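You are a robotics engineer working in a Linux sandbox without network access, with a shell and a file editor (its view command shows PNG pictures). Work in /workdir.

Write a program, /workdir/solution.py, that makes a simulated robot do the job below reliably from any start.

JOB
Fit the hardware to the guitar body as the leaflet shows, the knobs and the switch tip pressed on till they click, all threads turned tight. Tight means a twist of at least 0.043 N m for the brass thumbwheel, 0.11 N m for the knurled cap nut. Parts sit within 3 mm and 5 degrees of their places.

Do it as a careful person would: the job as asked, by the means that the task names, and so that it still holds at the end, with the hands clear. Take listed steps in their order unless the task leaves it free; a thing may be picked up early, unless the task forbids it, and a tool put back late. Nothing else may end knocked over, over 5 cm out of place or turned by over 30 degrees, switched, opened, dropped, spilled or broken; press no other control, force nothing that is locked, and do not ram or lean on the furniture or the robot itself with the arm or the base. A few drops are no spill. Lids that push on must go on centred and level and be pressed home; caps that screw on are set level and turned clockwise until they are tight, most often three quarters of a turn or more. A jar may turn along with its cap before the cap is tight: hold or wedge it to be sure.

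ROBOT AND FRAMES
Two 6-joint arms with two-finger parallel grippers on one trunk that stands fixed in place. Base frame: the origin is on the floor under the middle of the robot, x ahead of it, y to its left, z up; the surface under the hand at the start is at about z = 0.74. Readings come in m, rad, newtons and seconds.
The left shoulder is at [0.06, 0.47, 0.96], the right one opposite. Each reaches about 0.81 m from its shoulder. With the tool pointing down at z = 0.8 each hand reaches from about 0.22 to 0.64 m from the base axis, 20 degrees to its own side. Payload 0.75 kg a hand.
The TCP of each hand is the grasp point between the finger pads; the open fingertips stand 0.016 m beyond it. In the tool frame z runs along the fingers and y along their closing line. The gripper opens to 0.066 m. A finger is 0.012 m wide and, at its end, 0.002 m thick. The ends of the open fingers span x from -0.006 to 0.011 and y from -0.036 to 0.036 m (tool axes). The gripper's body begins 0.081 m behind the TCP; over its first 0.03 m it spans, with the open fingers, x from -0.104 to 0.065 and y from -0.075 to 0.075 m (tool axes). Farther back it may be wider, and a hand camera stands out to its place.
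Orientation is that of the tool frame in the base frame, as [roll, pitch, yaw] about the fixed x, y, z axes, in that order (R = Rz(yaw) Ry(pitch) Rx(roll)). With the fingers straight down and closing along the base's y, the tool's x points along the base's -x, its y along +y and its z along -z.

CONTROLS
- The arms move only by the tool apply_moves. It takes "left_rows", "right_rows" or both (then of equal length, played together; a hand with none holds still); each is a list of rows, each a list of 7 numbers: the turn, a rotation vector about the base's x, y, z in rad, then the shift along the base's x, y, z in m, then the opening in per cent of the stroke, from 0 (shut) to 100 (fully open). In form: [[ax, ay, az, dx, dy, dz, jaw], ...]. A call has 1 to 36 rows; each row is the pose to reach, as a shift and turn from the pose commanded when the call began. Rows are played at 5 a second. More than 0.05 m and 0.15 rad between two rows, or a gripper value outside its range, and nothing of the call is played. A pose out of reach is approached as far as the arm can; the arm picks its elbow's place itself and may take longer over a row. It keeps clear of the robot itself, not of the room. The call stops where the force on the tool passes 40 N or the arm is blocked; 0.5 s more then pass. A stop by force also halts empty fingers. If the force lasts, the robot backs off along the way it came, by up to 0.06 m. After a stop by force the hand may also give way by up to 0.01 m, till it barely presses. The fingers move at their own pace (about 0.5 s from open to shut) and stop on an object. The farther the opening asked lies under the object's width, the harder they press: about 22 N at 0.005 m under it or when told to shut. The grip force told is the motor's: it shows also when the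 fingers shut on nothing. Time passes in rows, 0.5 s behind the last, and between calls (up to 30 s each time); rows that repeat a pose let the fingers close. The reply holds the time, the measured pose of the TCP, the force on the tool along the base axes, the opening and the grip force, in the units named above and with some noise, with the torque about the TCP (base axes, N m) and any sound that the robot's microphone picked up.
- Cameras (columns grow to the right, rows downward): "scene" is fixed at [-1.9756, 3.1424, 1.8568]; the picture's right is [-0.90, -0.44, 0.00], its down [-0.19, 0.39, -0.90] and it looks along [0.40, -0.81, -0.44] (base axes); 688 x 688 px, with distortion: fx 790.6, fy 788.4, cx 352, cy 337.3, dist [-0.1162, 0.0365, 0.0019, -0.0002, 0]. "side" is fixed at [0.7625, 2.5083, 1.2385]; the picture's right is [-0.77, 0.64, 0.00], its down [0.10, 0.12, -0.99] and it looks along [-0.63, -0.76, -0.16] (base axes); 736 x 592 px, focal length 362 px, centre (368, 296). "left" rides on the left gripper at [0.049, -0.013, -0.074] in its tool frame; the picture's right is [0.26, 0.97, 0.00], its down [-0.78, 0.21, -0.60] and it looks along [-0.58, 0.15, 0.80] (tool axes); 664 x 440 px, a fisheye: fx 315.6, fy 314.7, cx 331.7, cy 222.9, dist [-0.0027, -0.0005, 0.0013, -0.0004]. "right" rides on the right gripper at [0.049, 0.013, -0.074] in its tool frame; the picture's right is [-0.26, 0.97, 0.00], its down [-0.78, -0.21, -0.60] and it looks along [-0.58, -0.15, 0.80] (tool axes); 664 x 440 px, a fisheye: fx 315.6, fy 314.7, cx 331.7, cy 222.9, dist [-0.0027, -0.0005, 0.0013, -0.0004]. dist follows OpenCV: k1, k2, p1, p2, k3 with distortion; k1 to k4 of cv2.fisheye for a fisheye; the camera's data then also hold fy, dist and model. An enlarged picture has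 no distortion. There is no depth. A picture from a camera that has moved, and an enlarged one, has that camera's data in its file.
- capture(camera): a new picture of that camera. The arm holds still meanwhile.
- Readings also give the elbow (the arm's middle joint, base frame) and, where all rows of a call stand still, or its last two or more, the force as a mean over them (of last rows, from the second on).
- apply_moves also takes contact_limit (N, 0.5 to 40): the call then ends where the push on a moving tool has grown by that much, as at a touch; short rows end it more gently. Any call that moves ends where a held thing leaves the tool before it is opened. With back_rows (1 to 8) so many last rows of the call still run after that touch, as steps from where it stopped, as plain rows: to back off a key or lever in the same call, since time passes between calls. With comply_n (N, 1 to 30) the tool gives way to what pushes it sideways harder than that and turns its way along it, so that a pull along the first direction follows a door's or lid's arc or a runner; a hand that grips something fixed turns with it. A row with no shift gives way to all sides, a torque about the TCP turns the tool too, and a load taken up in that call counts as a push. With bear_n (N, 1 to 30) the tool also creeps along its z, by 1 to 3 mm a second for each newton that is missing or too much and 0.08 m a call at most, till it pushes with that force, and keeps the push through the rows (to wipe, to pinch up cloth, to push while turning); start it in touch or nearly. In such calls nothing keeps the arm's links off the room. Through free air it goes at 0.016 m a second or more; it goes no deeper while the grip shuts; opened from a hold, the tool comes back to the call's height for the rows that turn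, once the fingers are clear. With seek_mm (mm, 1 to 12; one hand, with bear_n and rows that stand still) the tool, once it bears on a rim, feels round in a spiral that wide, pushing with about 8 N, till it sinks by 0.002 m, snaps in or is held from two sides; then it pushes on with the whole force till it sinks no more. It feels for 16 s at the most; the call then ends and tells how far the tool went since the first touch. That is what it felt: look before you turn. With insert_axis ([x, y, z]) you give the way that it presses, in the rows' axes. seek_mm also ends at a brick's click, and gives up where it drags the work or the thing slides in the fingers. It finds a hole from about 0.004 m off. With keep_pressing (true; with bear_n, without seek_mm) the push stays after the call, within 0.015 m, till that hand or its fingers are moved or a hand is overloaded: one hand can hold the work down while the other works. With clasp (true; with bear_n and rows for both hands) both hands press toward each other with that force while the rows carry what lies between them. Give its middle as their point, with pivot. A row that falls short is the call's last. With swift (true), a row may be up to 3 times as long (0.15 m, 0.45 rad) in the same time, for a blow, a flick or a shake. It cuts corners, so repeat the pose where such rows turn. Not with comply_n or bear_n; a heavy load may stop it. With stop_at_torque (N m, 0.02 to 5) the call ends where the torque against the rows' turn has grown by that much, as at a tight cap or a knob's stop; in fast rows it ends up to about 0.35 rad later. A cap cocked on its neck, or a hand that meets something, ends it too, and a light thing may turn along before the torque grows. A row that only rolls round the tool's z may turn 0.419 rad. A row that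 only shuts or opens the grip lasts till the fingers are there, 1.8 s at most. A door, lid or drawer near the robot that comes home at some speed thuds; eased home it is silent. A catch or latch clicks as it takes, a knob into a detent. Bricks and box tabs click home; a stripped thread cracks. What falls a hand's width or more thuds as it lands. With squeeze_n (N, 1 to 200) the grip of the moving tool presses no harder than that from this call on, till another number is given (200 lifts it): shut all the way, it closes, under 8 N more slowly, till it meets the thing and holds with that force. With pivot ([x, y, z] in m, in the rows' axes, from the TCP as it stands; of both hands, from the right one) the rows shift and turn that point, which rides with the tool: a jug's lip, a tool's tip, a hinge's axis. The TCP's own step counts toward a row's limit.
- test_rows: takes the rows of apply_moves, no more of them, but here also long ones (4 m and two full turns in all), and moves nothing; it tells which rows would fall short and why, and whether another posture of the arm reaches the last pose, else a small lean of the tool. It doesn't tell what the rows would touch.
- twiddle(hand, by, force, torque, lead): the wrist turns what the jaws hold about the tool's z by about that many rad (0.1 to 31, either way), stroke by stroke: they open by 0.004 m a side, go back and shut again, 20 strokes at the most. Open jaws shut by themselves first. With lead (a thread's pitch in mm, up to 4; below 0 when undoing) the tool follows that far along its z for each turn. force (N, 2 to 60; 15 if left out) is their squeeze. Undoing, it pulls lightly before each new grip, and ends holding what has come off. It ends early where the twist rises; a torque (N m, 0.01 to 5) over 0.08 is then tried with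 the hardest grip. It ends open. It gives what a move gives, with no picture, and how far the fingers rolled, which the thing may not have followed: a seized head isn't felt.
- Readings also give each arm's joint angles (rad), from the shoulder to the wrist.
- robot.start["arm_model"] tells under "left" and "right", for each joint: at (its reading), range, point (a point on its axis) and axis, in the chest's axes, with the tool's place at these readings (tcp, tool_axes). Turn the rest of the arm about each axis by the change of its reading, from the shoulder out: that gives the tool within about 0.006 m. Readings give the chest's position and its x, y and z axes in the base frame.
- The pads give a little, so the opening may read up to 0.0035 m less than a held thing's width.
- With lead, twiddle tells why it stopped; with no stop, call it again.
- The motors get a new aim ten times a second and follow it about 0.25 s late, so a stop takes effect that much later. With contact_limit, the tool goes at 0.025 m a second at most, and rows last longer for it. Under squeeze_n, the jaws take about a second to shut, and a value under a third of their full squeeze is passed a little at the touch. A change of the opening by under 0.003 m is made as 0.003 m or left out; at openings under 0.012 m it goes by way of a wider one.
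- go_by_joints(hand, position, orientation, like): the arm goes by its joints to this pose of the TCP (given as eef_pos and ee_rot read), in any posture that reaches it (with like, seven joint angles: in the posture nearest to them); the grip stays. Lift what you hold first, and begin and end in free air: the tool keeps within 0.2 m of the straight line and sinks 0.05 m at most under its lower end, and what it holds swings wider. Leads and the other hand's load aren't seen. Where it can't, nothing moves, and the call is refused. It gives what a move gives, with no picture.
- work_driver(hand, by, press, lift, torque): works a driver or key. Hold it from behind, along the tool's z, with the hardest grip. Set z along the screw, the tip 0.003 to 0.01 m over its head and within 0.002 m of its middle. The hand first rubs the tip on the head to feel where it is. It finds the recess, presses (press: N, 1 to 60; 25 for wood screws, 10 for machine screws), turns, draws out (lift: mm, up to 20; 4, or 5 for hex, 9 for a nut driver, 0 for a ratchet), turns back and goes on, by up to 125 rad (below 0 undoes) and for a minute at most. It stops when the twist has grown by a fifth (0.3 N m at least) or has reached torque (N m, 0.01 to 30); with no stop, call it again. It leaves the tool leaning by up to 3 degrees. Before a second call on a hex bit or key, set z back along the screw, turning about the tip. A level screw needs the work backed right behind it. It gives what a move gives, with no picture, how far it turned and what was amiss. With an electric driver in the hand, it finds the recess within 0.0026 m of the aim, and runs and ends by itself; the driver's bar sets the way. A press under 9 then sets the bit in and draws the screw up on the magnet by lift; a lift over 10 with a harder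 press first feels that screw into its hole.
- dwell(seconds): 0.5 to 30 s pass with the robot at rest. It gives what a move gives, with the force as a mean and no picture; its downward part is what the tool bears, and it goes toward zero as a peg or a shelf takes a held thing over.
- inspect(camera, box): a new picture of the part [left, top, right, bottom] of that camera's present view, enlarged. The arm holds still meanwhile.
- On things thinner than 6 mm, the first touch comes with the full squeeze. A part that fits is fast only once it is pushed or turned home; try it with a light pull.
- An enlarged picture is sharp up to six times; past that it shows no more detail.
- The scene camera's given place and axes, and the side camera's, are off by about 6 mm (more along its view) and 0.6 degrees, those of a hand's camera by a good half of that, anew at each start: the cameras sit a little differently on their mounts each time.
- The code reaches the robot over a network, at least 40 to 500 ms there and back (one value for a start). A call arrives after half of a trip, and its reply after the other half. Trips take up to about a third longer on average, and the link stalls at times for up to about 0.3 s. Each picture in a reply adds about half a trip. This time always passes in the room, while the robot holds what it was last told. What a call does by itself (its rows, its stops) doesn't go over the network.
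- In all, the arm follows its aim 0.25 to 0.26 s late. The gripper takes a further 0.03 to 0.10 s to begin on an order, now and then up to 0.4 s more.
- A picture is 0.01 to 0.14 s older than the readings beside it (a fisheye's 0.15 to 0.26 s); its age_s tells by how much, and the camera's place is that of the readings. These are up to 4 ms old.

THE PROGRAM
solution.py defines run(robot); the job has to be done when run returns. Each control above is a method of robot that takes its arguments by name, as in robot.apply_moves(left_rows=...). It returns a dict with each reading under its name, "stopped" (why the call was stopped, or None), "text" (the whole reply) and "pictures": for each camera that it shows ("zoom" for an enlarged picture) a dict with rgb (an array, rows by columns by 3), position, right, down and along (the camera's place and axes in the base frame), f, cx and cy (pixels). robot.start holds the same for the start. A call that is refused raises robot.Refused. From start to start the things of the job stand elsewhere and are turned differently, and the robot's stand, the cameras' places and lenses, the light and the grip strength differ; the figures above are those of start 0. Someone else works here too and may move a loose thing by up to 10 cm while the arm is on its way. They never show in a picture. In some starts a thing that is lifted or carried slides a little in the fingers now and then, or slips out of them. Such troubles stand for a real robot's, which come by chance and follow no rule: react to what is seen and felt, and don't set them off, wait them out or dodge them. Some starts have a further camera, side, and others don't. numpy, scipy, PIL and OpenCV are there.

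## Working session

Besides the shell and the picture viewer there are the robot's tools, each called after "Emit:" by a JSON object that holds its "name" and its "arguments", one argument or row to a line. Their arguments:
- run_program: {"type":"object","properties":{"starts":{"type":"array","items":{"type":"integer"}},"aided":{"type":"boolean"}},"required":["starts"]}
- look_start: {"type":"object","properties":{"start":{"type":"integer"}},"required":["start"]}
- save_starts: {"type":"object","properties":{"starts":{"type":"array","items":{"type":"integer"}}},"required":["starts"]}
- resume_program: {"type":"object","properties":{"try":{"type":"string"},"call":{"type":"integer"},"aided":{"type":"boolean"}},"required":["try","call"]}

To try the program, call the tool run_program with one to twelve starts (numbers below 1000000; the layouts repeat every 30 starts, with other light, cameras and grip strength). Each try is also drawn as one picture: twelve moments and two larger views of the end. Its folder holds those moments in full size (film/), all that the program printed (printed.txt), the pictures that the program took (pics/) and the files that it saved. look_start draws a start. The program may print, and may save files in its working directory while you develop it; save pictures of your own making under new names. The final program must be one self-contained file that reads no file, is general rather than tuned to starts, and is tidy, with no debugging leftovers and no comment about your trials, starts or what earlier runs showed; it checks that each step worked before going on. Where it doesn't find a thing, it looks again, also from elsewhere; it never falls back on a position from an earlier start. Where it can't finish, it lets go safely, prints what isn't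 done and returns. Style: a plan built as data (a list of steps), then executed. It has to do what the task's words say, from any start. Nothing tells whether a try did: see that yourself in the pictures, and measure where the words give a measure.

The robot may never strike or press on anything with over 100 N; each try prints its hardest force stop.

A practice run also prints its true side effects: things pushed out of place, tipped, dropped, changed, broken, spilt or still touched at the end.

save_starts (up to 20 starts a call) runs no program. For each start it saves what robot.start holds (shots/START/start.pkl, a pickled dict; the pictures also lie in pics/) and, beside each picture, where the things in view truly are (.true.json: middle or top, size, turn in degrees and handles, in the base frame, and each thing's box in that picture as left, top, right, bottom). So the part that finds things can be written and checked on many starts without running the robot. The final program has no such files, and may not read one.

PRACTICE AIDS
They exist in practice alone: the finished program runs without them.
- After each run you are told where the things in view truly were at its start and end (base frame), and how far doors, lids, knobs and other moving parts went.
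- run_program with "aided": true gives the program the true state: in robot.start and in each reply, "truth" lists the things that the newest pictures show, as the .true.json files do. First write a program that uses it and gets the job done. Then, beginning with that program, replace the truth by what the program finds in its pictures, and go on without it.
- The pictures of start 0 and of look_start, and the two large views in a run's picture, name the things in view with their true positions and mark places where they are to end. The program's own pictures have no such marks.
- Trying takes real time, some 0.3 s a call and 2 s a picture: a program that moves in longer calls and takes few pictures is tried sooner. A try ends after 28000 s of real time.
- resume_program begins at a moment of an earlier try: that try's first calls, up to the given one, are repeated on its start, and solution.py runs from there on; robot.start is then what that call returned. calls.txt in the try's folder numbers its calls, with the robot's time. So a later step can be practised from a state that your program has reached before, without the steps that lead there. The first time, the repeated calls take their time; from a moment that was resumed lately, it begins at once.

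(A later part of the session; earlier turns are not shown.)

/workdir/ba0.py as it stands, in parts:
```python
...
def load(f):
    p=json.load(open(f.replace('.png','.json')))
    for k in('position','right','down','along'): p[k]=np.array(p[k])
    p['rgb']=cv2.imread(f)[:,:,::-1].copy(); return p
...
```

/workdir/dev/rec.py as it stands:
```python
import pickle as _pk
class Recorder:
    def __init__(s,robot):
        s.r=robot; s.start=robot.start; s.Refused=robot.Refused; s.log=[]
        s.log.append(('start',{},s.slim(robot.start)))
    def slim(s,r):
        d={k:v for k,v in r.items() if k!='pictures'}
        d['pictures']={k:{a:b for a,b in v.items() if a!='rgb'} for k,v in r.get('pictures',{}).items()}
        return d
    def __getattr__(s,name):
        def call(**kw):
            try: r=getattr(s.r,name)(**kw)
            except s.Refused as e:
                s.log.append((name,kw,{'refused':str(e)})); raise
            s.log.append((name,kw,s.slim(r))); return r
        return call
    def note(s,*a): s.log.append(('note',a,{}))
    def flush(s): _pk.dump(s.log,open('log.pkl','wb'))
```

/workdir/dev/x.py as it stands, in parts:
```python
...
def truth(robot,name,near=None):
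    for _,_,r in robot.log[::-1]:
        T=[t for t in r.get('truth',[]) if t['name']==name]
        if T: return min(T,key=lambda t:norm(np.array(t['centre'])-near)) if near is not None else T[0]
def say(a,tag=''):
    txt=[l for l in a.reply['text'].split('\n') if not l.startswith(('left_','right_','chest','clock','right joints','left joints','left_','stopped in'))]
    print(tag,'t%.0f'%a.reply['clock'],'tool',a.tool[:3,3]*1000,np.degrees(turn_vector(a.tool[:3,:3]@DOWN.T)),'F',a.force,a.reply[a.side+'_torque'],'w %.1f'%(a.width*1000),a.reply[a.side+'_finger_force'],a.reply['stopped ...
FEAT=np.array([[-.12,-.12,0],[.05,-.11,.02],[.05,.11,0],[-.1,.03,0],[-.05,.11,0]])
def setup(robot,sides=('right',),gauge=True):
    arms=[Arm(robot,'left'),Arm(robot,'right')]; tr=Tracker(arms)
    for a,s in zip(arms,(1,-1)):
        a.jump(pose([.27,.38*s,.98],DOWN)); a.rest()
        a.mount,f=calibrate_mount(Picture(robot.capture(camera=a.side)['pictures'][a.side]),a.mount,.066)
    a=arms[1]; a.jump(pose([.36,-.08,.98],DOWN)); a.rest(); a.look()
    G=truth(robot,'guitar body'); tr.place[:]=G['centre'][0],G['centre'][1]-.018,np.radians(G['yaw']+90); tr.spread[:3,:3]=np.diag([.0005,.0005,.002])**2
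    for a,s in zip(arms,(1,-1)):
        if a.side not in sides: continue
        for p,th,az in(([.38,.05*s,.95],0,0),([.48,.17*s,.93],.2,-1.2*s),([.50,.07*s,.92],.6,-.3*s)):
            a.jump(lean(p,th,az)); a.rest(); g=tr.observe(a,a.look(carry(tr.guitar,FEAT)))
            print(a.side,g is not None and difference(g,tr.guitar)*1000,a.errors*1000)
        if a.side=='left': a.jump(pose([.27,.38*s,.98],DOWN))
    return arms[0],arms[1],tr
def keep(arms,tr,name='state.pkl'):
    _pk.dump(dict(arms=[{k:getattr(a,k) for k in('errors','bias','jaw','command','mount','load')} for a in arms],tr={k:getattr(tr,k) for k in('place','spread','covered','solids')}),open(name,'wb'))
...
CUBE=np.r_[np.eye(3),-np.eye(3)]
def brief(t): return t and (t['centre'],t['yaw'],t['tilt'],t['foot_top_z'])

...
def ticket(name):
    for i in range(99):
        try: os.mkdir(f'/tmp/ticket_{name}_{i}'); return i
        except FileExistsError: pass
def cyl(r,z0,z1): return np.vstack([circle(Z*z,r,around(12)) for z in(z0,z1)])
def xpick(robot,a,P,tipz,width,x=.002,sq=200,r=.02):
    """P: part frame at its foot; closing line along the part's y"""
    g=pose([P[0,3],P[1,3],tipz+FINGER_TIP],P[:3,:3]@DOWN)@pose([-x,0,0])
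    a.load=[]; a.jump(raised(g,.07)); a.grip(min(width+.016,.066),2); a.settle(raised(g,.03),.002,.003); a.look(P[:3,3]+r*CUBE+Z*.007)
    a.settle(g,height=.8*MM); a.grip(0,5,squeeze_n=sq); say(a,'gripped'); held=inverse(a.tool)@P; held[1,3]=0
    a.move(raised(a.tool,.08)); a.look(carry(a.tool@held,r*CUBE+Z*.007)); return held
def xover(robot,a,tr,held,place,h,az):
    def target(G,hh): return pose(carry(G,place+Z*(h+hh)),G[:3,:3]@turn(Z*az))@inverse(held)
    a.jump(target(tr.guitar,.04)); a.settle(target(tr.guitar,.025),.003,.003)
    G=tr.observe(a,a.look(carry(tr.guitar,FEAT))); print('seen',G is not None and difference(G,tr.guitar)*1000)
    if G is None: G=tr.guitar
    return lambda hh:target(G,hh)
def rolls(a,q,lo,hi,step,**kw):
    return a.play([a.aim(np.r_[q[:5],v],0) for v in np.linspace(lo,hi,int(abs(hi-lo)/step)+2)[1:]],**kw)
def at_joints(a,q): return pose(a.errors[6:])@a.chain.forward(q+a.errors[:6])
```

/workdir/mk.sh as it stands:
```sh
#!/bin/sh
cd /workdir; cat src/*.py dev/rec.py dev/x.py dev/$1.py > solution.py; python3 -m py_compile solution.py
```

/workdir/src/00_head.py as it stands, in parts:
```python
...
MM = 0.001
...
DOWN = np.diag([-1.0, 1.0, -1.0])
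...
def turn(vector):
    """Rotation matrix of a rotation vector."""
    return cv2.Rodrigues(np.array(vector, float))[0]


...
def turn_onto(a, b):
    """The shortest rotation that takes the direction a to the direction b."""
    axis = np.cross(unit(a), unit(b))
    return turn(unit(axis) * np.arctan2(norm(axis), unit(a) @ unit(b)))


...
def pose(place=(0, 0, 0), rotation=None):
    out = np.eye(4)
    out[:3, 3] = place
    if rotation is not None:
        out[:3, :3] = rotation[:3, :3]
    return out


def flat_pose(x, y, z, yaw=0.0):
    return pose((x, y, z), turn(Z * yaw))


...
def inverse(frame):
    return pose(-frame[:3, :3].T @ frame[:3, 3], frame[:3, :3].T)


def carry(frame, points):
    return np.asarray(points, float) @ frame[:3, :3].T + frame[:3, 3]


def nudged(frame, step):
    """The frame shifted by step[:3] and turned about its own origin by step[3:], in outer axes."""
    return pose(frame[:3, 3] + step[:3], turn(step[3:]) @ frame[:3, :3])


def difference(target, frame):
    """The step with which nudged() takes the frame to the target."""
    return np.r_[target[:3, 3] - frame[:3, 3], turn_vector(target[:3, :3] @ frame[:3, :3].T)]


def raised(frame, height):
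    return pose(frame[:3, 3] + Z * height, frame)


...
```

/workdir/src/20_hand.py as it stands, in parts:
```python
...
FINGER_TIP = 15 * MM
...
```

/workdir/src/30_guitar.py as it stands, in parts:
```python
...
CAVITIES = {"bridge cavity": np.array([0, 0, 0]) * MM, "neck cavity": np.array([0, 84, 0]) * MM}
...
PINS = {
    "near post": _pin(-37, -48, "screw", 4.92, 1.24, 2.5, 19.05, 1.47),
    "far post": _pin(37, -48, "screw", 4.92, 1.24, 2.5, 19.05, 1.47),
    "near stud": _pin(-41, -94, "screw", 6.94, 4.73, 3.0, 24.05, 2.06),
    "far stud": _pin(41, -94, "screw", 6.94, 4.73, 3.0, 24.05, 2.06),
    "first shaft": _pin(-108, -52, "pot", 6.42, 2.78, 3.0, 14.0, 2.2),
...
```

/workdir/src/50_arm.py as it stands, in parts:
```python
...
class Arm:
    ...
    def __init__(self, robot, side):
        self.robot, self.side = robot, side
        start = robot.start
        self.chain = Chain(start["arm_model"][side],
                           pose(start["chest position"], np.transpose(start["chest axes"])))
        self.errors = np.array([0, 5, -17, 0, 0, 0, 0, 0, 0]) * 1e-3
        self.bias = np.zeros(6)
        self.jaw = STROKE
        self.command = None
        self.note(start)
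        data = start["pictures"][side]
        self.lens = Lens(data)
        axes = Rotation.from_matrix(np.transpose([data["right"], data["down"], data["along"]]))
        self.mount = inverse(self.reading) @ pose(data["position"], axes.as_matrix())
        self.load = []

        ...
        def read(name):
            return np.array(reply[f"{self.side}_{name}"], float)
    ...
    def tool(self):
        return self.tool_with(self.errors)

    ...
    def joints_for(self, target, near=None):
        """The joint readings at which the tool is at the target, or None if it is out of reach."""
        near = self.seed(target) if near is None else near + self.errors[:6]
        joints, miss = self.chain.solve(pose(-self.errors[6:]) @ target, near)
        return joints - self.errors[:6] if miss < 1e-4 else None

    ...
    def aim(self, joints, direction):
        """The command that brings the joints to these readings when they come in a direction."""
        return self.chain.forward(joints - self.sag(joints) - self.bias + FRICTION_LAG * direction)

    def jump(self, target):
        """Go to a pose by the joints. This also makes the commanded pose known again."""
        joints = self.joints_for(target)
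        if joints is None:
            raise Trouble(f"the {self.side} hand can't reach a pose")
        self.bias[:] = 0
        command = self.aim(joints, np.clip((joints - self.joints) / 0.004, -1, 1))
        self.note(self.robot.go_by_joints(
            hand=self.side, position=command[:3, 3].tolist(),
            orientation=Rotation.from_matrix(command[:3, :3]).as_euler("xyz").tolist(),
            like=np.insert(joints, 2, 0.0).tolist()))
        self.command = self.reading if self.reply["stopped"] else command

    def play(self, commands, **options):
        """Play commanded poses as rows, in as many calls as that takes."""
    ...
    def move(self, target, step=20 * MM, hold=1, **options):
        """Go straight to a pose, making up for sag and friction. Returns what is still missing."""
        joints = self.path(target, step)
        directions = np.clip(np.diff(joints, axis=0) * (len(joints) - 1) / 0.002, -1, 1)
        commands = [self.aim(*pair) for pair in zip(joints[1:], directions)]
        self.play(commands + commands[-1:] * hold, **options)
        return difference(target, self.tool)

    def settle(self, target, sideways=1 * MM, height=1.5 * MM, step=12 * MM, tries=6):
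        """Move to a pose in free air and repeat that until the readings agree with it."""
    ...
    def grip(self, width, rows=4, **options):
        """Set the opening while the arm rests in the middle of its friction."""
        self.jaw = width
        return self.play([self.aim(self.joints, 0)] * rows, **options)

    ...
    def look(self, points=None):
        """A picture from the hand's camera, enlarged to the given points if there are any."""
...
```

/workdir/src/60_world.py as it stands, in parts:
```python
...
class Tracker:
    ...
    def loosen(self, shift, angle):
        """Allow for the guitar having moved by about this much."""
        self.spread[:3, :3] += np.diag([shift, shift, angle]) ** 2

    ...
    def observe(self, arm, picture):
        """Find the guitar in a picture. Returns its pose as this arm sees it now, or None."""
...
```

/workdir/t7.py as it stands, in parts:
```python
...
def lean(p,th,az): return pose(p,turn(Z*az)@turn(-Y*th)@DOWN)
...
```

```bash
cd /workdir && python3 - <<'E'
import re
s=open('src/50_arm.py').read()
s=s.replace('self.command = self.reading if self.reply["stopped"] else command','self.command = None if self.reply["stopped"] else command')
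s=s.replace('''                self.command = self.reading
                break''','''                self.command = None
                break''')
open('src/50_arm.py','w').write(s)
E
cat > dev/e6.py <<'E'
def partpose(t,z=None):
    return flat_pose(t['centre'][0],t['centre'][1],t['foot_top_z'][0],np.radians(t['yaw']+90))
def box(hx,hy,h): return np.array([[x,y,z] for x in(-hx,hx) for y in(-hy,hy) for z in(0,h)])
def lpick(robot,a,P,tipz,width,th,off=0,r=.055):
    toward=P[:3,3]-a.chain.shoulder
    if P[:3,0]@toward<0: P=P@flat_pose(0,0,0,np.pi)
    g=P@pose([-off,0,tipz],turn(-Y*th)@DOWN)@pose([-.004,0,-FINGER_TIP])
    a.load=[]; a.jump(raised(g,.07)); a.grip(min(width+.02,.066),2); a.settle(raised(g,.03),.002,.003); a.look(P[:3,3]+r*CUBE*[1,1,.3])
    a.settle(g,height=.8*MM); a.look(P[:3,3]+r*CUBE*[1,1,.3]); a.grip(0,5,squeeze_n=200); say(a,'gripped'); a.look(P[:3,3]+r*CUBE*[1,1,.3])
    held=inverse(a.tool)@P; held[1,3]=0; held[:3,:3]=turn_onto(held[:3,1],Y*np.sign(held[1,1]))@held[:3,:3]
    a.move(raised(a.tool,.09)); say(a,'lifted'); a.look(carry(a.tool@held,r*CUBE*[1,.5,.3])); return held
def tow(robot,a,tr,goal):
    pin=PINS['near post']; p=carry(tr.guitar,pin.place+Z*.005); d=p-a.chain.shoulder; az=np.arctan2(d[1],d[0])
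    g=lean(p,.26,az)@pose([-.003,0,-FINGER_TIP])
    a.jump(raised(g,.05)); a.grip(.025); a.settle(raised(g,.02)); a.settle(g); a.grip(0); say(a,'post')
    way=np.r_[goal-p[:2],0]
    for d in(.25,.5,.75,1):
        a.move(pose(way*d)@g,step=.008); say(a,f'pull {d}'); a.look(); print(brief(truth(robot,'guitar body')))
    a.grip(0,3); say(a,'relaxed'); a.grip(.025); a.move(raised(a.tool,.12)); a.look()
    G=truth(robot,'guitar body'); yaw=np.radians(G['yaw']+90); tr.place[:]=*(G['centre'][:2]-turn(Z*yaw)[:2,1]*.018),yaw; tr.loosen(.003,.02)
    print(tr.observe(a,a.look(carry(tr.guitar,FEAT))) is not None,tr.place*1000); a.grip(.066,2); a.jump(pose([.27,-.38,.98],DOWN))
def curve(robot,a,tr,name,P,tipz,dia,pinname,drop,limit):
    held=xpick(robot,a,P,tipz,dia); pin=PINS[pinname]; a.load=[carry(held,cyl(dia/2+.001,0,.014))]
    T=xover(robot,a,tr,held,pin.place,pin.height,.9)
    a.settle(T(.004),.6*MM)
    for h in(-.004,-drop-.004): m=a.move(T(h),step=.003,hold=1); say(a,f'h {h} miss {m*1000}')
    def see(): a.look(carry(tr.guitar,pin.place+.02*CUBE+Z*.01)); print('   ',brief(truth(robot,name,a.tool[:3,3])),brief(truth(robot,'guitar body')))
    see()
    c=(T(0)@held)[:3,3]; c[2]=a.tool[2,3]-.001
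    q=a.joints_for(pose(c,T(0)),a.joints); a.jaw=dia+.012; a.play([a.aim(q,0)]*2)
    def regrip(lo,dz):
        q=a.joints_for(pose(c-Z*dz,T(0)),a.joints)
        rolls(a,q,a.joints[5],lo,.4); q[5]=lo; a.settle(at_joints(a,q),1.2*MM,1*MM,tries=3)
        a.jaw=0; a.play([a.aim(q,0)]*3,squeeze_n=200); return q
    for i in range(9):
        q=regrip(-2.8,min(i*.0007,.003)); rolls(a,q,-2.8,2.8,.2,stop_at_torque=limit); say(a,f'turned {a.joints[5]+2.8:.2f}'); stop=a.reply['stopped']
        if stop: see()
        a.grip(dia+.012,2); see()
        if stop: break
    a.jump(raised(a.tool,.02)); q=regrip(-1,.003); see()
    for i in range(30):
        v=-1+.03*(i+1)+.002*i*i; a.play([a.aim(np.r_[q[:5],v],0)]*4); say(a,f'cmd {np.degrees(v+1):.0f} got {np.degrees(a.joints[5]+1):.1f}')
        if i%2: see()
        if i in(5,11,17): a.grip(dia+.012,2); see(); a.jaw=0; a.play([a.aim(np.r_[q[:5],v],0)]*3)
    a.grip(dia+.012,2); a.move(raised(a.tool,.05)); see()
def insert(robot,l,tr,name,held,place,top,deep,mode,reps):
    def see(): l.look(carry(l.tool@held,.055*CUBE*[1,.6,.4])); print('   ',brief(truth(robot,name)),brief(truth(robot,'guitar body')),(l.tool@held)[:3,3]*1000)
    for rep in range(reps):
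        T=xover(robot,l,tr,held,place,top,0)
        m=l.settle(T(.004),.6*MM); print('rep',rep,m*1000); see()
        if mode!='corner':
            m=l.move(T(-.005),step=.002,hold=1); say(l,f'miss {m*1000}'); see()
        if mode=='seek' and m[2]<-.003:
            l.play([l.command]*10,bear_n=5,seek_mm=3,insert_axis=[0,0,-1]); say(l,'seek'); l.command=None; see()
        if mode=='wiggle':
            c=l.command
            for amp in(1,2):
                if difference(T(-.005),l.tool)[2]>-.003: break
                l.play([nudged(c,amp*np.array([.002*np.cos(i*.7),.002*np.sin(i*.7),0,0,0,.012*np.sin(i*.3)])) for i in range(35)]+[c]); say(l,'wiggle'); see()
        if mode=='corner':
            G=T(0)@held; corner=np.array([-.043,-.0175,0]); tilt=turn([.10,-.06,0])
            def at(dx,dy,dz,s): return G@pose(corner+[dx,dy,dz],turn(s*np.array([.10,-.06,0])))@pose(-corner)@inverse(held)
            l.settle(at(.003,.003,.002,1)); m=l.move(at(.003,.003,-.003,1),step=.002); say(l,f'in {m*1000}')
            m=l.move(at(-.0015,-.0015,-.003,1),step=.002); say(l,f'corner {m*1000}'); see()
            m=l.move(at(-.001,-.001,-.005,0),step=.002); say(l,f'level {m*1000}'); see()
        m=l.move(T(-deep-.003),step=.002,hold=1); say(l,f'end miss {m*1000}'); see()
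        if rep<reps-1: l.move(raised(l.tool,deep+.015),step=.005); say(l,'out')
    l.grip(l.width+.012); l.move(raised(l.tool,.05)); see(); l.grip(.066,2)
def main(robot):
    k=ticket('e6'); print('experiment',k)
    l,a,tr=setup(robot,('left','right'))
    tow(robot,a,tr,np.array([.335,-.05]))
    if k<3:
        held=lpick(robot,l,flat_pose(*truth(robot,'black pickup')['centre'][:2],.74,np.radians(truth(robot,'black pickup')['yaw']+90)),.017,.036,.15)
        l.load=[carry(held,box(.043,.018,.026))]
        insert(robot,l,tr,'black pickup',held,CAVITIES['bridge cavity'],0,.008,['seek','wiggle','corner'][k],4)
    if k in(3,4):
        mode=['seek','wiggle'][k-3]
        held=lpick(robot,l,partpose(truth(robot,'bridge')),.003,.014,.33,.008); l.load=[carry(held,box(.044,.007,.014))]
        insert(robot,l,tr,'bridge',held,np.array([0,-.048,0]),.019,.010,mode,3)
    if k in(3,4,5):
        l.jump(pose([.3,.38,.95],DOWN)); l.look()
        held=lpick(robot,l,partpose(truth(robot,'stop tailpiece')),.003,.018,.47,.008); l.load=[carry(held,box(.051,.009,.015))]
        insert(robot,l,tr,'stop tailpiece',held,np.array([0,-.094,0]),.024,.016,'wiggle' if k>3 else 'seek',3 if k<5 else 1)
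        l.jump(pose([.27,.38,.98],DOWN))
    if k==5:
        a.jump(pose([.42,-.35,.98],DOWN)); a.look(); t=truth(robot,'knurled cap nut',np.array([.54,-.4,.75]))
        curve(robot,a,tr,'knurled cap nut',flat_pose(*t['centre'][:2],.75,.3),.754,.018,'near stud',.003,.08)
    if k==6:
        a.jump(pose([.42,-.35,.98],DOWN)); a.look(); t=truth(robot,'brass thumbwheel',np.array([.4,-.3,.75]))
        curve(robot,a,tr,'brass thumbwheel',flat_pose(*t['centre'][:2],.756,.3),.7575,.019,'far post',.014,.05)
    keep([l,a],tr)
E
./mk.sh e6; python3 - <<'E'
import json,glob
for f in glob.glob('/workdir/shots/4/pics/*.true.json'):
    print(f,[(t['name'],t['centre'],t['yaw']) for t in json.load(open(f))['things']][:14])
E
```

```text
/workdir/shots/4/pics/000_side.true.json [('cream pickup', [0.643, 0.292, 0.753], -70.0), ('black pickup', [0.356, 0.238, 0.753], -128.0), ('bridge', [0.556, 0.292, 0.747], 8.0), ('stop tailpiece', [0.446, 0.441, 0.747], -109.0), ('brass thumbwheel', [0.462, -0.293, 0.759], 94.0), ('brass thumbwheel', [0.465, -0.338, 0.759], 94.0), ('knurled cap nut', [0.7, -0.304, 0.747], 35.0), ('knurled cap nut', [0.54, -0.395, 0.757], 7.0), ('control knob', [0.39, -0.434, 0.748], -133.0), ('control knob', [0.551, -0.465, 0.748], -1.0), ('switch tip', [0.604, -0.398, 0.748], 70.0), ('guitar body', [0.568, -0.014, 0.773], -90.0), ('peg board', [0.495, -0.336, 0.75], -86.0)]
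/workdir/shots/4/pics/000_scene.true.json [('cream pickup', [0.643, 0.292, 0.753], -70.0), ('black pickup', [0.356, 0.238, 0.753], -128.0), ('bridge', [0.556, 0.292, 0.747], 8.0), ('stop tailpiece', [0.446, 0.441, 0.747], -109.0), ('brass thumbwheel', [0.462, -0.293, 0.759], 94.0), ('brass thumbwheel', [0.465, -0.338, 0.759], 94.0), ('knurled cap nut', [0.7, -0.304, 0.747], 35.0), ('knurled cap nut', [0.54, -0.395, 0.757], 7.0), ('control knob', [0.39, -0.434, 0.748], -133.0), ('control knob', [0.551, -0.465, 0.748], -1.0), ('switch tip', [0.604, -0.398, 0.748], 70.0), ('guitar body', [0.568, -0.014, 0.773], -90.0), ('peg board', [0.495, -0.336, 0.75], -86.0)]
/workdir/shots/4/pics/000_right.true.json [('cream pickup', [0.643, 0.292, 0.753], -70.0), ('black pickup', [0.356, 0.238, 0.753], -128.0), ('bridge', [0.556, 0.292, 0.747], 8.0), ('stop tailpiece', [0.446, 0.441, 0.747], -109.0), ('brass thumbwheel', [0.462, -0.293, 0.759], 94.0), ('brass thumbwheel', [0.465, -0.338, 0.759], 94.0), ('knurled cap nut', [0.7, -0.304, 0.747], 35.0), ('knurled cap nut', [0.54, -0.395, 0.757], 7.0), ('control knob', [0.39, -0.434, 0.748], -133.0), ('control knob', [0.551, -0.465, 0.748], -1.0), ('switch tip', [0.604, -0.398, 0.748], 70.0), ('guitar body', [0.568, -0.014, 0.773], -90.0), ('peg board', [0.495, -0.336, 0.75], -86.0)]
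/workdir/shots/4/pics/000_left.true.json [('cream pickup', [0.643, 0.292, 0.753], -70.0), ('black pickup', [0.356, 0.238, 0.753], -128.0), ('bridge', [0.556, 0.292, 0.747], 8.0), ('stop tailpiece', [0.446, 0.441, 0.747], -109.0), ('brass thumbwheel', [0.462, -0.293, 0.759], 94.0), ('brass thumbwheel', [0.465, -0.338, 0.759], 94.0), ('knurled cap nut', [0.7, -0.304, 0.747], 35.0), ('knurled cap nut', [0.54, -0.395, 0.757], 7.0), ('control knob', [0.39, -0.434, 0.748], -133.0), ('control knob', [0.551, -0.465, 0.748], -1.0), ('switch tip', [0.604, -0.398, 0.748], 70.0), ('guitar body', [0.568, -0.014, 0.773], -90.0), ('peg board', [0.495, -0.336, 0.75], -86.0)]
```

Emit:
{"name": "run_program", "arguments": {
  "starts": [4,34,64,94,124,154,184],
  "aided": true
}}

```text
start 4: the program crashed; ended at 11 s after 10 calls; force stops 0; side effects: none; picture: runs/014_start4/film.png
truly, at the start (base frame, m): cream pickup middle [0.643, 0.292, 0.753], turned -70.0 degrees; black pickup middle [0.356, 0.238, 0.753], turned -128.0 degrees; bridge middle [0.556, 0.292, 0.747], turned 8.0 degrees; stop tailpiece middle [0.446, 0.441, 0.747], turned -109.0 degrees; brass thumbwheel middle [0.462, -0.293, 0.759], turned 94.0 degrees; brass thumbwheel middle [0.465, -0.338, 0.759], turned 94.0 degrees; knurled cap nut middle [0.7, -0.304, 0.747], turned 35.0 degrees; knurled cap nut middle [0.54, -0.395, 0.757], turned 7.0 degrees; control knob middle [0.39, -0.434, 0.748], turned -133.0 degrees; control knob middle [0.551, -0.465, 0.748], turned -1.0 degrees; switch tip middle [0.604, -0.398, 0.748], turned 70.0 degrees; guitar body middle [0.568, -0.014, 0.773], turned -90.0 degrees; peg board middle [0.495, -0.336, 0.75], turned -86.0 degrees
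truly, at the end (base frame, m): cream pickup middle [0.643, 0.292, 0.753], turned -70.0 degrees; black pickup middle [0.356, 0.238, 0.753], turned -128.0 degrees; bridge middle [0.556, 0.292, 0.747], turned 8.0 degrees; stop tailpiece middle [0.446, 0.441, 0.747], turned -109.0 degrees; brass thumbwheel middle [0.462, -0.293, 0.759], turned 94.0 degrees; brass thumbwheel middle [0.465, -0.338, 0.759], turned 94.0 degrees; knurled cap nut middle [0.7, -0.304, 0.747], turned 35.0 degrees; knurled cap nut middle [0.54, -0.395, 0.757], turned 7.0 degrees; control knob middle [0.39, -0.434, 0.748], turned -133.0 degrees; control knob middle [0.551, -0.465, 0.748], turned -1.0 degrees; guitar body middle [0.568, -0.014, 0.773], turned -90.0 degrees; peg board middle [0.495, -0.336, 0.75], turned -86.0 degrees; pole piece middle [0.225, 0.673, 0.758], turned 90.0 degrees; pole piece middle [0.225, 0.701, 0.758], turned 90.0 degrees; wound coil middle [0.31, 0.705, 0.747], turned -86.0 degrees; drilled block middle [0.225, 0.715, 0.747], turned -90.0 degrees
Traceback (most recent call last):
  File "solution.py", line 825, in run
    try: main(robot)
         ~~~~^^^^^^^
  File "solution.py", line 931, in main
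    l,a,tr=setup(robot,('left','right'))
           ~~~~~^^^^^^^^^^^^^^^^^^^^^^^^
  File "solution.py", line 817, in setup
    a.jump(lean(p,th,az)); a.rest(); g=tr.observe(a,a.look(carry(tr.guitar,FEAT)))
    ~~~~~~^^^^^^^^^^^^^^^
  File "solution.py", line 641, in jump
    self.note(self.robot.go_by_joints(
              ~~~~~~~~~~~~~~~~~~~~~~~^
  File "solution.py", line 790, in call
    try: r=getattr(s.r,name)(**kw)
           ~~~~~~~~~~~~~~~~~^^^^^^
Refused: it found no way there; nothing moved

start 34: the program crashed; ended at 10 s after 10 calls; force stops 0; side effects: none; picture: runs/014_start34/film.png
truly, at the start (base frame, m): cream pickup middle [0.643, 0.291, 0.753], turned -70.0 degrees; black pickup middle [0.357, 0.238, 0.753], turned -128.0 degrees; bridge middle [0.556, 0.292, 0.747], turned 8.0 degrees; stop tailpiece middle [0.446, 0.44, 0.747], turned -109.0 degrees; brass thumbwheel middle [0.462, -0.293, 0.759], turned 94.0 degrees; brass thumbwheel middle [0.465, -0.338, 0.759], turned 94.0 degrees; knurled cap nut middle [0.7, -0.304, 0.747], turned 35.0 degrees; knurled cap nut middle [0.54, -0.395, 0.757], turned 7.0 degrees; control knob middle [0.39, -0.434, 0.748], turned -133.0 degrees; control knob middle [0.55, -0.465, 0.748], turned -1.0 degrees; switch tip middle [0.604, -0.398, 0.748], turned 70.0 degrees; peg board middle [0.495, -0.336, 0.75], turned -86.0 degrees; guitar body middle [0.568, -0.014, 0.773], turned -90.0 degrees
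truly, at the end (base frame, m): cream pickup middle [0.643, 0.291, 0.753], turned -70.0 degrees; black pickup middle [0.357, 0.238, 0.753], turned -128.0 degrees; bridge middle [0.556, 0.292, 0.747], turned 8.0 degrees; stop tailpiece middle [0.446, 0.44, 0.747], turned -109.0 degrees; brass thumbwheel middle [0.462, -0.293, 0.759], turned 94.0 degrees; brass thumbwheel middle [0.465, -0.338, 0.759], turned 94.0 degrees; knurled cap nut middle [0.7, -0.304, 0.747], turned 35.0 degrees; control knob middle [0.39, -0.434, 0.748], turned -133.0 degrees; control knob middle [0.55, -0.465, 0.748], turned -1.0 degrees; guitar body middle [0.568, -0.014, 0.773], turned -90.0 degrees; peg board middle [0.495, -0.336, 0.75], turned -86.0 degrees; pole piece middle [0.225, 0.673, 0.758], turned 90.0 degrees; pole piece middle [0.225, 0.701, 0.758], turned 90.0 degrees; wound coil middle [0.31, 0.705, 0.747], turned -86.0 degrees; drilled block middle [0.225, 0.715, 0.747], turned -90.0 degrees; pickup cover middle [0.4, 0.7, 0.752], turned -93.0 degrees
Traceback (most recent call last):
  File "solution.py", line 825, in run
    try: main(robot)
         ~~~~^^^^^^^
  File "solution.py", line 931, in main
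    l,a,tr=setup(robot,('left','right'))
           ~~~~~^^^^^^^^^^^^^^^^^^^^^^^^
  File "solution.py", line 817, in setup
    a.jump(lean(p,th,az)); a.rest(); g=tr.observe(a,a.look(carry(tr.guitar,FEAT)))
    ~~~~~~^^^^^^^^^^^^^^^
  File "solution.py", line 641, in jump
    self.note(self.robot.go_by_joints(
              ~~~~~~~~~~~~~~~~~~~~~~~^
  File "solution.py", line 790, in call
    try: r=getattr(s.r,name)(**kw)
           ~~~~~~~~~~~~~~~~~^^^^^^
Refused: it found no way there; nothing moved

start 64: the program crashed; ended at 12 s after 10 calls; force stops 0; side effects: none; picture: runs/014_start64/film.png
truly, at the start (base frame, m): cream pickup middle [0.643, 0.292, 0.753], turned -70.0 degrees; black pickup middle [0.356, 0.238, 0.753], turned -128.0 degrees; bridge middle [0.556, 0.292, 0.747], turned 8.0 degrees; stop tailpiece middle [0.446, 0.441, 0.747], turned -109.0 degrees; brass thumbwheel middle [0.462, -0.293, 0.759], turned 94.0 degrees; brass thumbwheel middle [0.465, -0.338, 0.759], turned 94.0 degrees; knurled cap nut middle [0.7, -0.304, 0.747], turned 35.0 degrees; knurled cap nut middle [0.54, -0.395, 0.757], turned 7.0 degrees; control knob middle [0.39, -0.434, 0.748], turned -133.0 degrees; control knob middle [0.551, -0.465, 0.748], turned -1.0 degrees; switch tip middle [0.604, -0.398, 0.748], turned 70.0 degrees; guitar body middle [0.568, -0.014, 0.773], turned -90.0 degrees; peg board middle [0.495, -0.336, 0.75], turned -86.0 degrees
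truly, at the end (base frame, m): cream pickup middle [0.643, 0.292, 0.753], turned -70.0 degrees; black pickup middle [0.356, 0.238, 0.753], turned -128.0 degrees; bridge middle [0.556, 0.292, 0.747], turned 8.0 degrees; stop tailpiece middle [0.446, 0.441, 0.747], turned -109.0 degrees; brass thumbwheel middle [0.462, -0.293, 0.759], turned 94.0 degrees; brass thumbwheel middle [0.465, -0.338, 0.759], turned 94.0 degrees; knurled cap nut middle [0.7, -0.304, 0.747], turned 35.0 degrees; control knob middle [0.39, -0.434, 0.748], turned -133.0 degrees; control knob middle [0.551, -0.465, 0.748], turned -1.0 degrees; switch tip middle [0.604, -0.398, 0.748], turned 70.0 degrees; guitar body middle [0.568, -0.014, 0.773], turned -90.0 degrees; peg board middle [0.495, -0.336, 0.75], turned -86.0 degrees; pole piece middle [0.225, 0.673, 0.758], turned 90.0 degrees; pole piece middle [0.225, 0.701, 0.758], turned 90.0 degrees; wound coil middle [0.31, 0.705, 0.747], turned -86.0 degrees; drilled block middle [0.225, 0.715, 0.747], turned -90.0 degrees
Traceback (most recent call last):
  File "solution.py", line 825, in run
    try: main(robot)
         ~~~~^^^^^^^
  File "solution.py", line 931, in main
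    l,a,tr=setup(robot,('left','right'))
           ~~~~~^^^^^^^^^^^^^^^^^^^^^^^^
  File "solution.py", line 817, in setup
    a.jump(lean(p,th,az)); a.rest(); g=tr.observe(a,a.look(carry(tr.guitar,FEAT)))
    ~~~~~~^^^^^^^^^^^^^^^
  File "solution.py", line 641, in jump
    self.note(self.robot.go_by_joints(
              ~~~~~~~~~~~~~~~~~~~~~~~^
  File "solution.py", line 790, in call
    try: r=getattr(s.r,name)(**kw)
           ~~~~~~~~~~~~~~~~~^^^^^^
Refused: it found no way there; nothing moved

start 94: the program crashed; ended at 10 s after 10 calls; force stops 0; side effects: none; picture: runs/014_start94/film.png
truly, at the start (base frame, m): cream pickup middle [0.643, 0.291, 0.753], turned -70.0 degrees; black pickup middle [0.357, 0.238, 0.753], turned -128.0 degrees; bridge middle [0.556, 0.292, 0.747], turned 8.0 degrees; stop tailpiece middle [0.446, 0.44, 0.747], turned -109.0 degrees; brass thumbwheel middle [0.462, -0.293, 0.759], turned 94.0 degrees; brass thumbwheel middle [0.465, -0.338, 0.759], turned 94.0 degrees; knurled cap nut middle [0.7, -0.304, 0.747], turned 35.0 degrees; knurled cap nut middle [0.54, -0.395, 0.757], turned 7.0 degrees; control knob middle [0.39, -0.434, 0.748], turned -133.0 degrees; control knob middle [0.55, -0.465, 0.748], turned -1.0 degrees; switch tip middle [0.604, -0.398, 0.748], turned 70.0 degrees; peg board middle [0.495, -0.336, 0.75], turned -86.0 degrees; guitar body middle [0.568, -0.014, 0.773], turned -90.0 degrees
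truly, at the end (base frame, m): cream pickup middle [0.643, 0.291, 0.753], turned -70.0 degrees; black pickup middle [0.357, 0.238, 0.753], turned -128.0 degrees; bridge middle [0.556, 0.292, 0.747], turned 8.0 degrees; stop tailpiece middle [0.446, 0.44, 0.747], turned -109.0 degrees; brass thumbwheel middle [0.462, -0.293, 0.759], turned 94.0 degrees; brass thumbwheel middle [0.465, -0.338, 0.759], turned 94.0 degrees; knurled cap nut middle [0.7, -0.304, 0.747], turned 35.0 degrees; control knob middle [0.39, -0.434, 0.748], turned -133.0 degrees; control knob middle [0.55, -0.465, 0.748], turned -1.0 degrees; guitar body middle [0.568, -0.014, 0.773], turned -90.0 degrees; peg board middle [0.495, -0.336, 0.75], turned -86.0 degrees; pole piece middle [0.225, 0.673, 0.758], turned 90.0 degrees; pole piece middle [0.225, 0.701, 0.758], turned 90.0 degrees; wound coil middle [0.31, 0.705, 0.747], turned -86.0 degrees; drilled block middle [0.225, 0.715, 0.747], turned -90.0 degrees; pickup cover middle [0.4, 0.7, 0.752], turned -93.0 degrees
Traceback (most recent call last):
  File "solution.py", line 825, in run
    try: main(robot)
         ~~~~^^^^^^^
  File "solution.py", line 931, in main
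    l,a,tr=setup(robot,('left','right'))
           ~~~~~^^^^^^^^^^^^^^^^^^^^^^^^
  File "solution.py", line 817, in setup
    a.jump(lean(p,th,az)); a.rest(); g=tr.observe(a,a.look(carry(tr.guitar,FEAT)))
    ~~~~~~^^^^^^^^^^^^^^^
  File "solution.py", line 641, in jump
    self.note(self.robot.go_by_joints(
              ~~~~~~~~~~~~~~~~~~~~~~~^
  File "solution.py", line 790, in call
    try: r=getattr(s.r,name)(**kw)
           ~~~~~~~~~~~~~~~~~^^^^^^
Refused: it found no way there; nothing moved

start 124: the program crashed; ended at 13 s after 10 calls; force stops 0; side effects: none; picture: runs/014_start124/film.png
truly, at the start (base frame, m): cream pickup middle [0.643, 0.292, 0.753], turned -70.0 degrees; black pickup middle [0.356, 0.238, 0.753], turned -128.0 degrees; bridge middle [0.556, 0.292, 0.747], turned 8.0 degrees; stop tailpiece middle [0.446, 0.441, 0.747], turned -109.0 degrees; brass thumbwheel middle [0.462, -0.293, 0.759], turned 94.0 degrees; brass thumbwheel middle [0.465, -0.338, 0.759], turned 94.0 degrees; knurled cap nut middle [0.7, -0.304, 0.747], turned 35.0 degrees; knurled cap nut middle [0.54, -0.395, 0.757], turned 7.0 degrees; control knob middle [0.39, -0.434, 0.748], turned -133.0 degrees; control knob middle [0.551, -0.465, 0.748], turned -1.0 degrees; switch tip middle [0.604, -0.398, 0.748], turned 70.0 degrees; guitar body middle [0.568, -0.014, 0.773], turned -90.0 degrees; peg board middle [0.495, -0.336, 0.75], turned -86.0 degrees
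truly, at the end (base frame, m): cream pickup middle [0.643, 0.292, 0.753], turned -70.0 degrees; black pickup middle [0.356, 0.238, 0.753], turned -128.0 degrees; bridge middle [0.556, 0.292, 0.747], turned 8.0 degrees; stop tailpiece middle [0.446, 0.441, 0.747], turned -109.0 degrees; brass thumbwheel middle [0.462, -0.293, 0.759], turned 94.0 degrees; brass thumbwheel middle [0.465, -0.338, 0.759], turned 94.0 degrees; knurled cap nut middle [0.7, -0.304, 0.747], turned 35.0 degrees; control knob middle [0.39, -0.434, 0.748], turned -133.0 degrees; switch tip middle [0.604, -0.398, 0.748], turned 70.0 degrees; guitar body middle [0.568, -0.014, 0.773], turned -90.0 degrees; peg board middle [0.495, -0.336, 0.75], turned -86.0 degrees; pole piece middle [0.225, 0.673, 0.758], turned 90.0 degrees; pole piece middle [0.225, 0.701, 0.758], turned 90.0 degrees; wound coil middle [0.31, 0.705, 0.747], turned -86.0 degrees; drilled block middle [0.225, 0.715, 0.747], turned -90.0 degrees; pickup cover middle [0.4, 0.7, 0.752], turned -93.0 degrees
Traceback (most recent call last):
  File "solution.py", line 825, in run
    try: main(robot)
         ~~~~^^^^^^^
  File "solution.py", line 931, in main
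    l,a,tr=setup(robot,('left','right'))
           ~~~~~^^^^^^^^^^^^^^^^^^^^^^^^
  File "solution.py", line 817, in setup
    a.jump(lean(p,th,az)); a.rest(); g=tr.observe(a,a.look(carry(tr.guitar,FEAT)))
    ~~~~~~^^^^^^^^^^^^^^^
  File "solution.py", line 641, in jump
    self.note(self.robot.go_by_joints(
              ~~~~~~~~~~~~~~~~~~~~~~~^
  File "solution.py", line 790, in call
    try: r=getattr(s.r,name)(**kw)
           ~~~~~~~~~~~~~~~~~^^^^^^
Refused: it found no way there; nothing moved

start 154: the program crashed; ended at 13 s after 10 calls; force stops 0; side effects: none; picture: runs/014_start154/film.png
truly, at the start (base frame, m): cream pickup middle [0.643, 0.291, 0.753], turned -70.0 degrees; black pickup middle [0.357, 0.238, 0.753], turned -128.0 degrees; bridge middle [0.556, 0.292, 0.747], turned 8.0 degrees; stop tailpiece middle [0.446, 0.44, 0.747], turned -109.0 degrees; brass thumbwheel middle [0.462, -0.293, 0.759], turned 94.0 degrees; brass thumbwheel middle [0.465, -0.338, 0.759], turned 94.0 degrees; knurled cap nut middle [0.7, -0.304, 0.747], turned 35.0 degrees; knurled cap nut middle [0.54, -0.395, 0.757], turned 7.0 degrees; control knob middle [0.39, -0.434, 0.748], turned -133.0 degrees; control knob middle [0.55, -0.465, 0.748], turned -1.0 degrees; switch tip middle [0.604, -0.398, 0.748], turned 70.0 degrees; guitar body middle [0.568, -0.014, 0.773], turned -90.0 degrees; peg board middle [0.495, -0.336, 0.75], turned -86.0 degrees
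truly, at the end (base frame, m): cream pickup middle [0.643, 0.291, 0.753], turned -70.0 degrees; black pickup middle [0.357, 0.238, 0.753], turned -128.0 degrees; bridge middle [0.556, 0.292, 0.747], turned 8.0 degrees; stop tailpiece middle [0.446, 0.44, 0.747], turned -109.0 degrees; brass thumbwheel middle [0.462, -0.293, 0.759], turned 94.0 degrees; brass thumbwheel middle [0.465, -0.338, 0.759], turned 94.0 degrees; knurled cap nut middle [0.7, -0.304, 0.747], turned 35.0 degrees; control knob middle [0.39, -0.434, 0.748], turned -133.0 degrees; switch tip middle [0.604, -0.398, 0.748], turned 70.0 degrees; guitar body middle [0.568, -0.014, 0.773], turned -90.0 degrees; peg board middle [0.495, -0.336, 0.75], turned -86.0 degrees; pole piece middle [0.225, 0.673, 0.758], turned 90.0 degrees; pole piece middle [0.225, 0.701, 0.758], turned 90.0 degrees; wound coil middle [0.31, 0.705, 0.747], turned -86.0 degrees; drilled block middle [0.225, 0.715, 0.747], turned -90.0 degrees; pickup cover middle [0.4, 0.7, 0.752], turned -93.0 degrees
Traceback (most recent call last):
  File "solution.py", line 825, in run
    try: main(robot)
         ~~~~^^^^^^^
  File "solution.py", line 931, in main
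    l,a,tr=setup(robot,('left','right'))
           ~~~~~^^^^^^^^^^^^^^^^^^^^^^^^
  File "solution.py", line 817, in setup
    a.jump(lean(p,th,az)); a.rest(); g=tr.observe(a,a.look(carry(tr.guitar,FEAT)))
    ~~~~~~^^^^^^^^^^^^^^^
  File "solution.py", line 641, in jump
    self.note(self.robot.go_by_joints(
              ~~~~~~~~~~~~~~~~~~~~~~~^
  File "solution.py", line 790, in call
    try: r=getattr(s.r,name)(**kw)
           ~~~~~~~~~~~~~~~~~^^^^^^
Refused: it found no way there; nothing moved

start 184: the program crashed; ended at 12 s after 10 calls; force stops 0; side effects: none; picture: runs/014_start184/film.png
truly, at the start (base frame, m): cream pickup middle [0.643, 0.291, 0.753], turned -70.0 degrees; black pickup middle [0.357, 0.238, 0.753], turned -128.0 degrees; bridge middle [0.556, 0.292, 0.747], turned 8.0 degrees; stop tailpiece middle [0.446, 0.44, 0.747], turned -109.0 degrees; brass thumbwheel middle [0.462, -0.293, 0.759], turned 94.0 degrees; brass thumbwheel middle [0.465, -0.338, 0.759], turned 94.0 degrees; knurled cap nut middle [0.7, -0.304, 0.747], turned 35.0 degrees; knurled cap nut middle [0.54, -0.395, 0.757], turned 7.0 degrees; control knob middle [0.39, -0.434, 0.748], turned -133.0 degrees; control knob middle [0.55, -0.465, 0.748], turned -1.0 degrees; switch tip middle [0.604, -0.398, 0.748], turned 70.0 degrees; peg board middle [0.495, -0.336, 0.75], turned -86.0 degrees; guitar body middle [0.568, -0.014, 0.773], turned -90.0 degrees
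truly, at the end (base frame, m): cream pickup middle [0.643, 0.291, 0.753], turned -70.0 degrees; black pickup middle [0.357, 0.238, 0.753], turned -128.0 degrees; bridge middle [0.556, 0.292, 0.747], turned 8.0 degrees; stop tailpiece middle [0.446, 0.44, 0.747], turned -109.0 degrees; brass thumbwheel middle [0.462, -0.293, 0.759], turned 94.0 degrees; brass thumbwheel middle [0.465, -0.338, 0.759], turned 94.0 degrees; knurled cap nut middle [0.7, -0.304, 0.747], turned 35.0 degrees; knurled cap nut middle [0.54, -0.395, 0.757], turned 7.0 degrees; control knob middle [0.39, -0.434, 0.748], turned -133.0 degrees; control knob middle [0.55, -0.465, 0.748], turned -1.0 degrees; guitar body middle [0.568, -0.014, 0.773], turned -90.0 degrees; peg board middle [0.495, -0.336, 0.75], turned -86.0 degrees; pole piece middle [0.225, 0.673, 0.758], turned 90.0 degrees; pole piece middle [0.225, 0.701, 0.758], turned 90.0 degrees; wound coil middle [0.31, 0.705, 0.747], turned -86.0 degrees; drilled block middle [0.225, 0.715, 0.747], turned -90.0 degrees
Traceback (most recent call last):
  File "solution.py", line 825, in run
    try: main(robot)
         ~~~~^^^^^^^
  File "solution.py", line 931, in main
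    l,a,tr=setup(robot,('left','right'))
           ~~~~~^^^^^^^^^^^^^^^^^^^^^^^^
  File "solution.py", line 817, in setup
    a.jump(lean(p,th,az)); a.rest(); g=tr.observe(a,a.look(carry(tr.guitar,FEAT)))
    ~~~~~~^^^^^^^^^^^^^^^
  File "solution.py", line 641, in jump
    self.note(self.robot.go_by_joints(
              ~~~~~~~~~~~~~~~~~~~~~~~^
  File "solution.py", line 790, in call
    try: r=getattr(s.r,name)(**kw)
           ~~~~~~~~~~~~~~~~~^^^^^^
Refused: it found no way there; nothing moved
```

```bash
cd /workdir && python3 - <<'E'
s=open('dev/x.py').read()
s=s.replace("""    for a,s in zip(arms,(1,-1)):
        if a.side not in sides: continue
""","""    if 'left' in sides: a.jump(pose([.27,-.38,.98],DOWN))
    for a,s in zip(arms,(1,-1)):
        if a.side not in sides: continue
""")
s=s.replace("""    try: main(robot)
    finally""","""    try: main(robot)
    except Exception:
        import traceback; traceback.print_exc(file=sys.stdout)
    finally""")
open('dev/x.py','w').write(s)
E
rm -rf /tmp/ticket_e6_*; ./mk.sh e6
```

```text
(no output)
```

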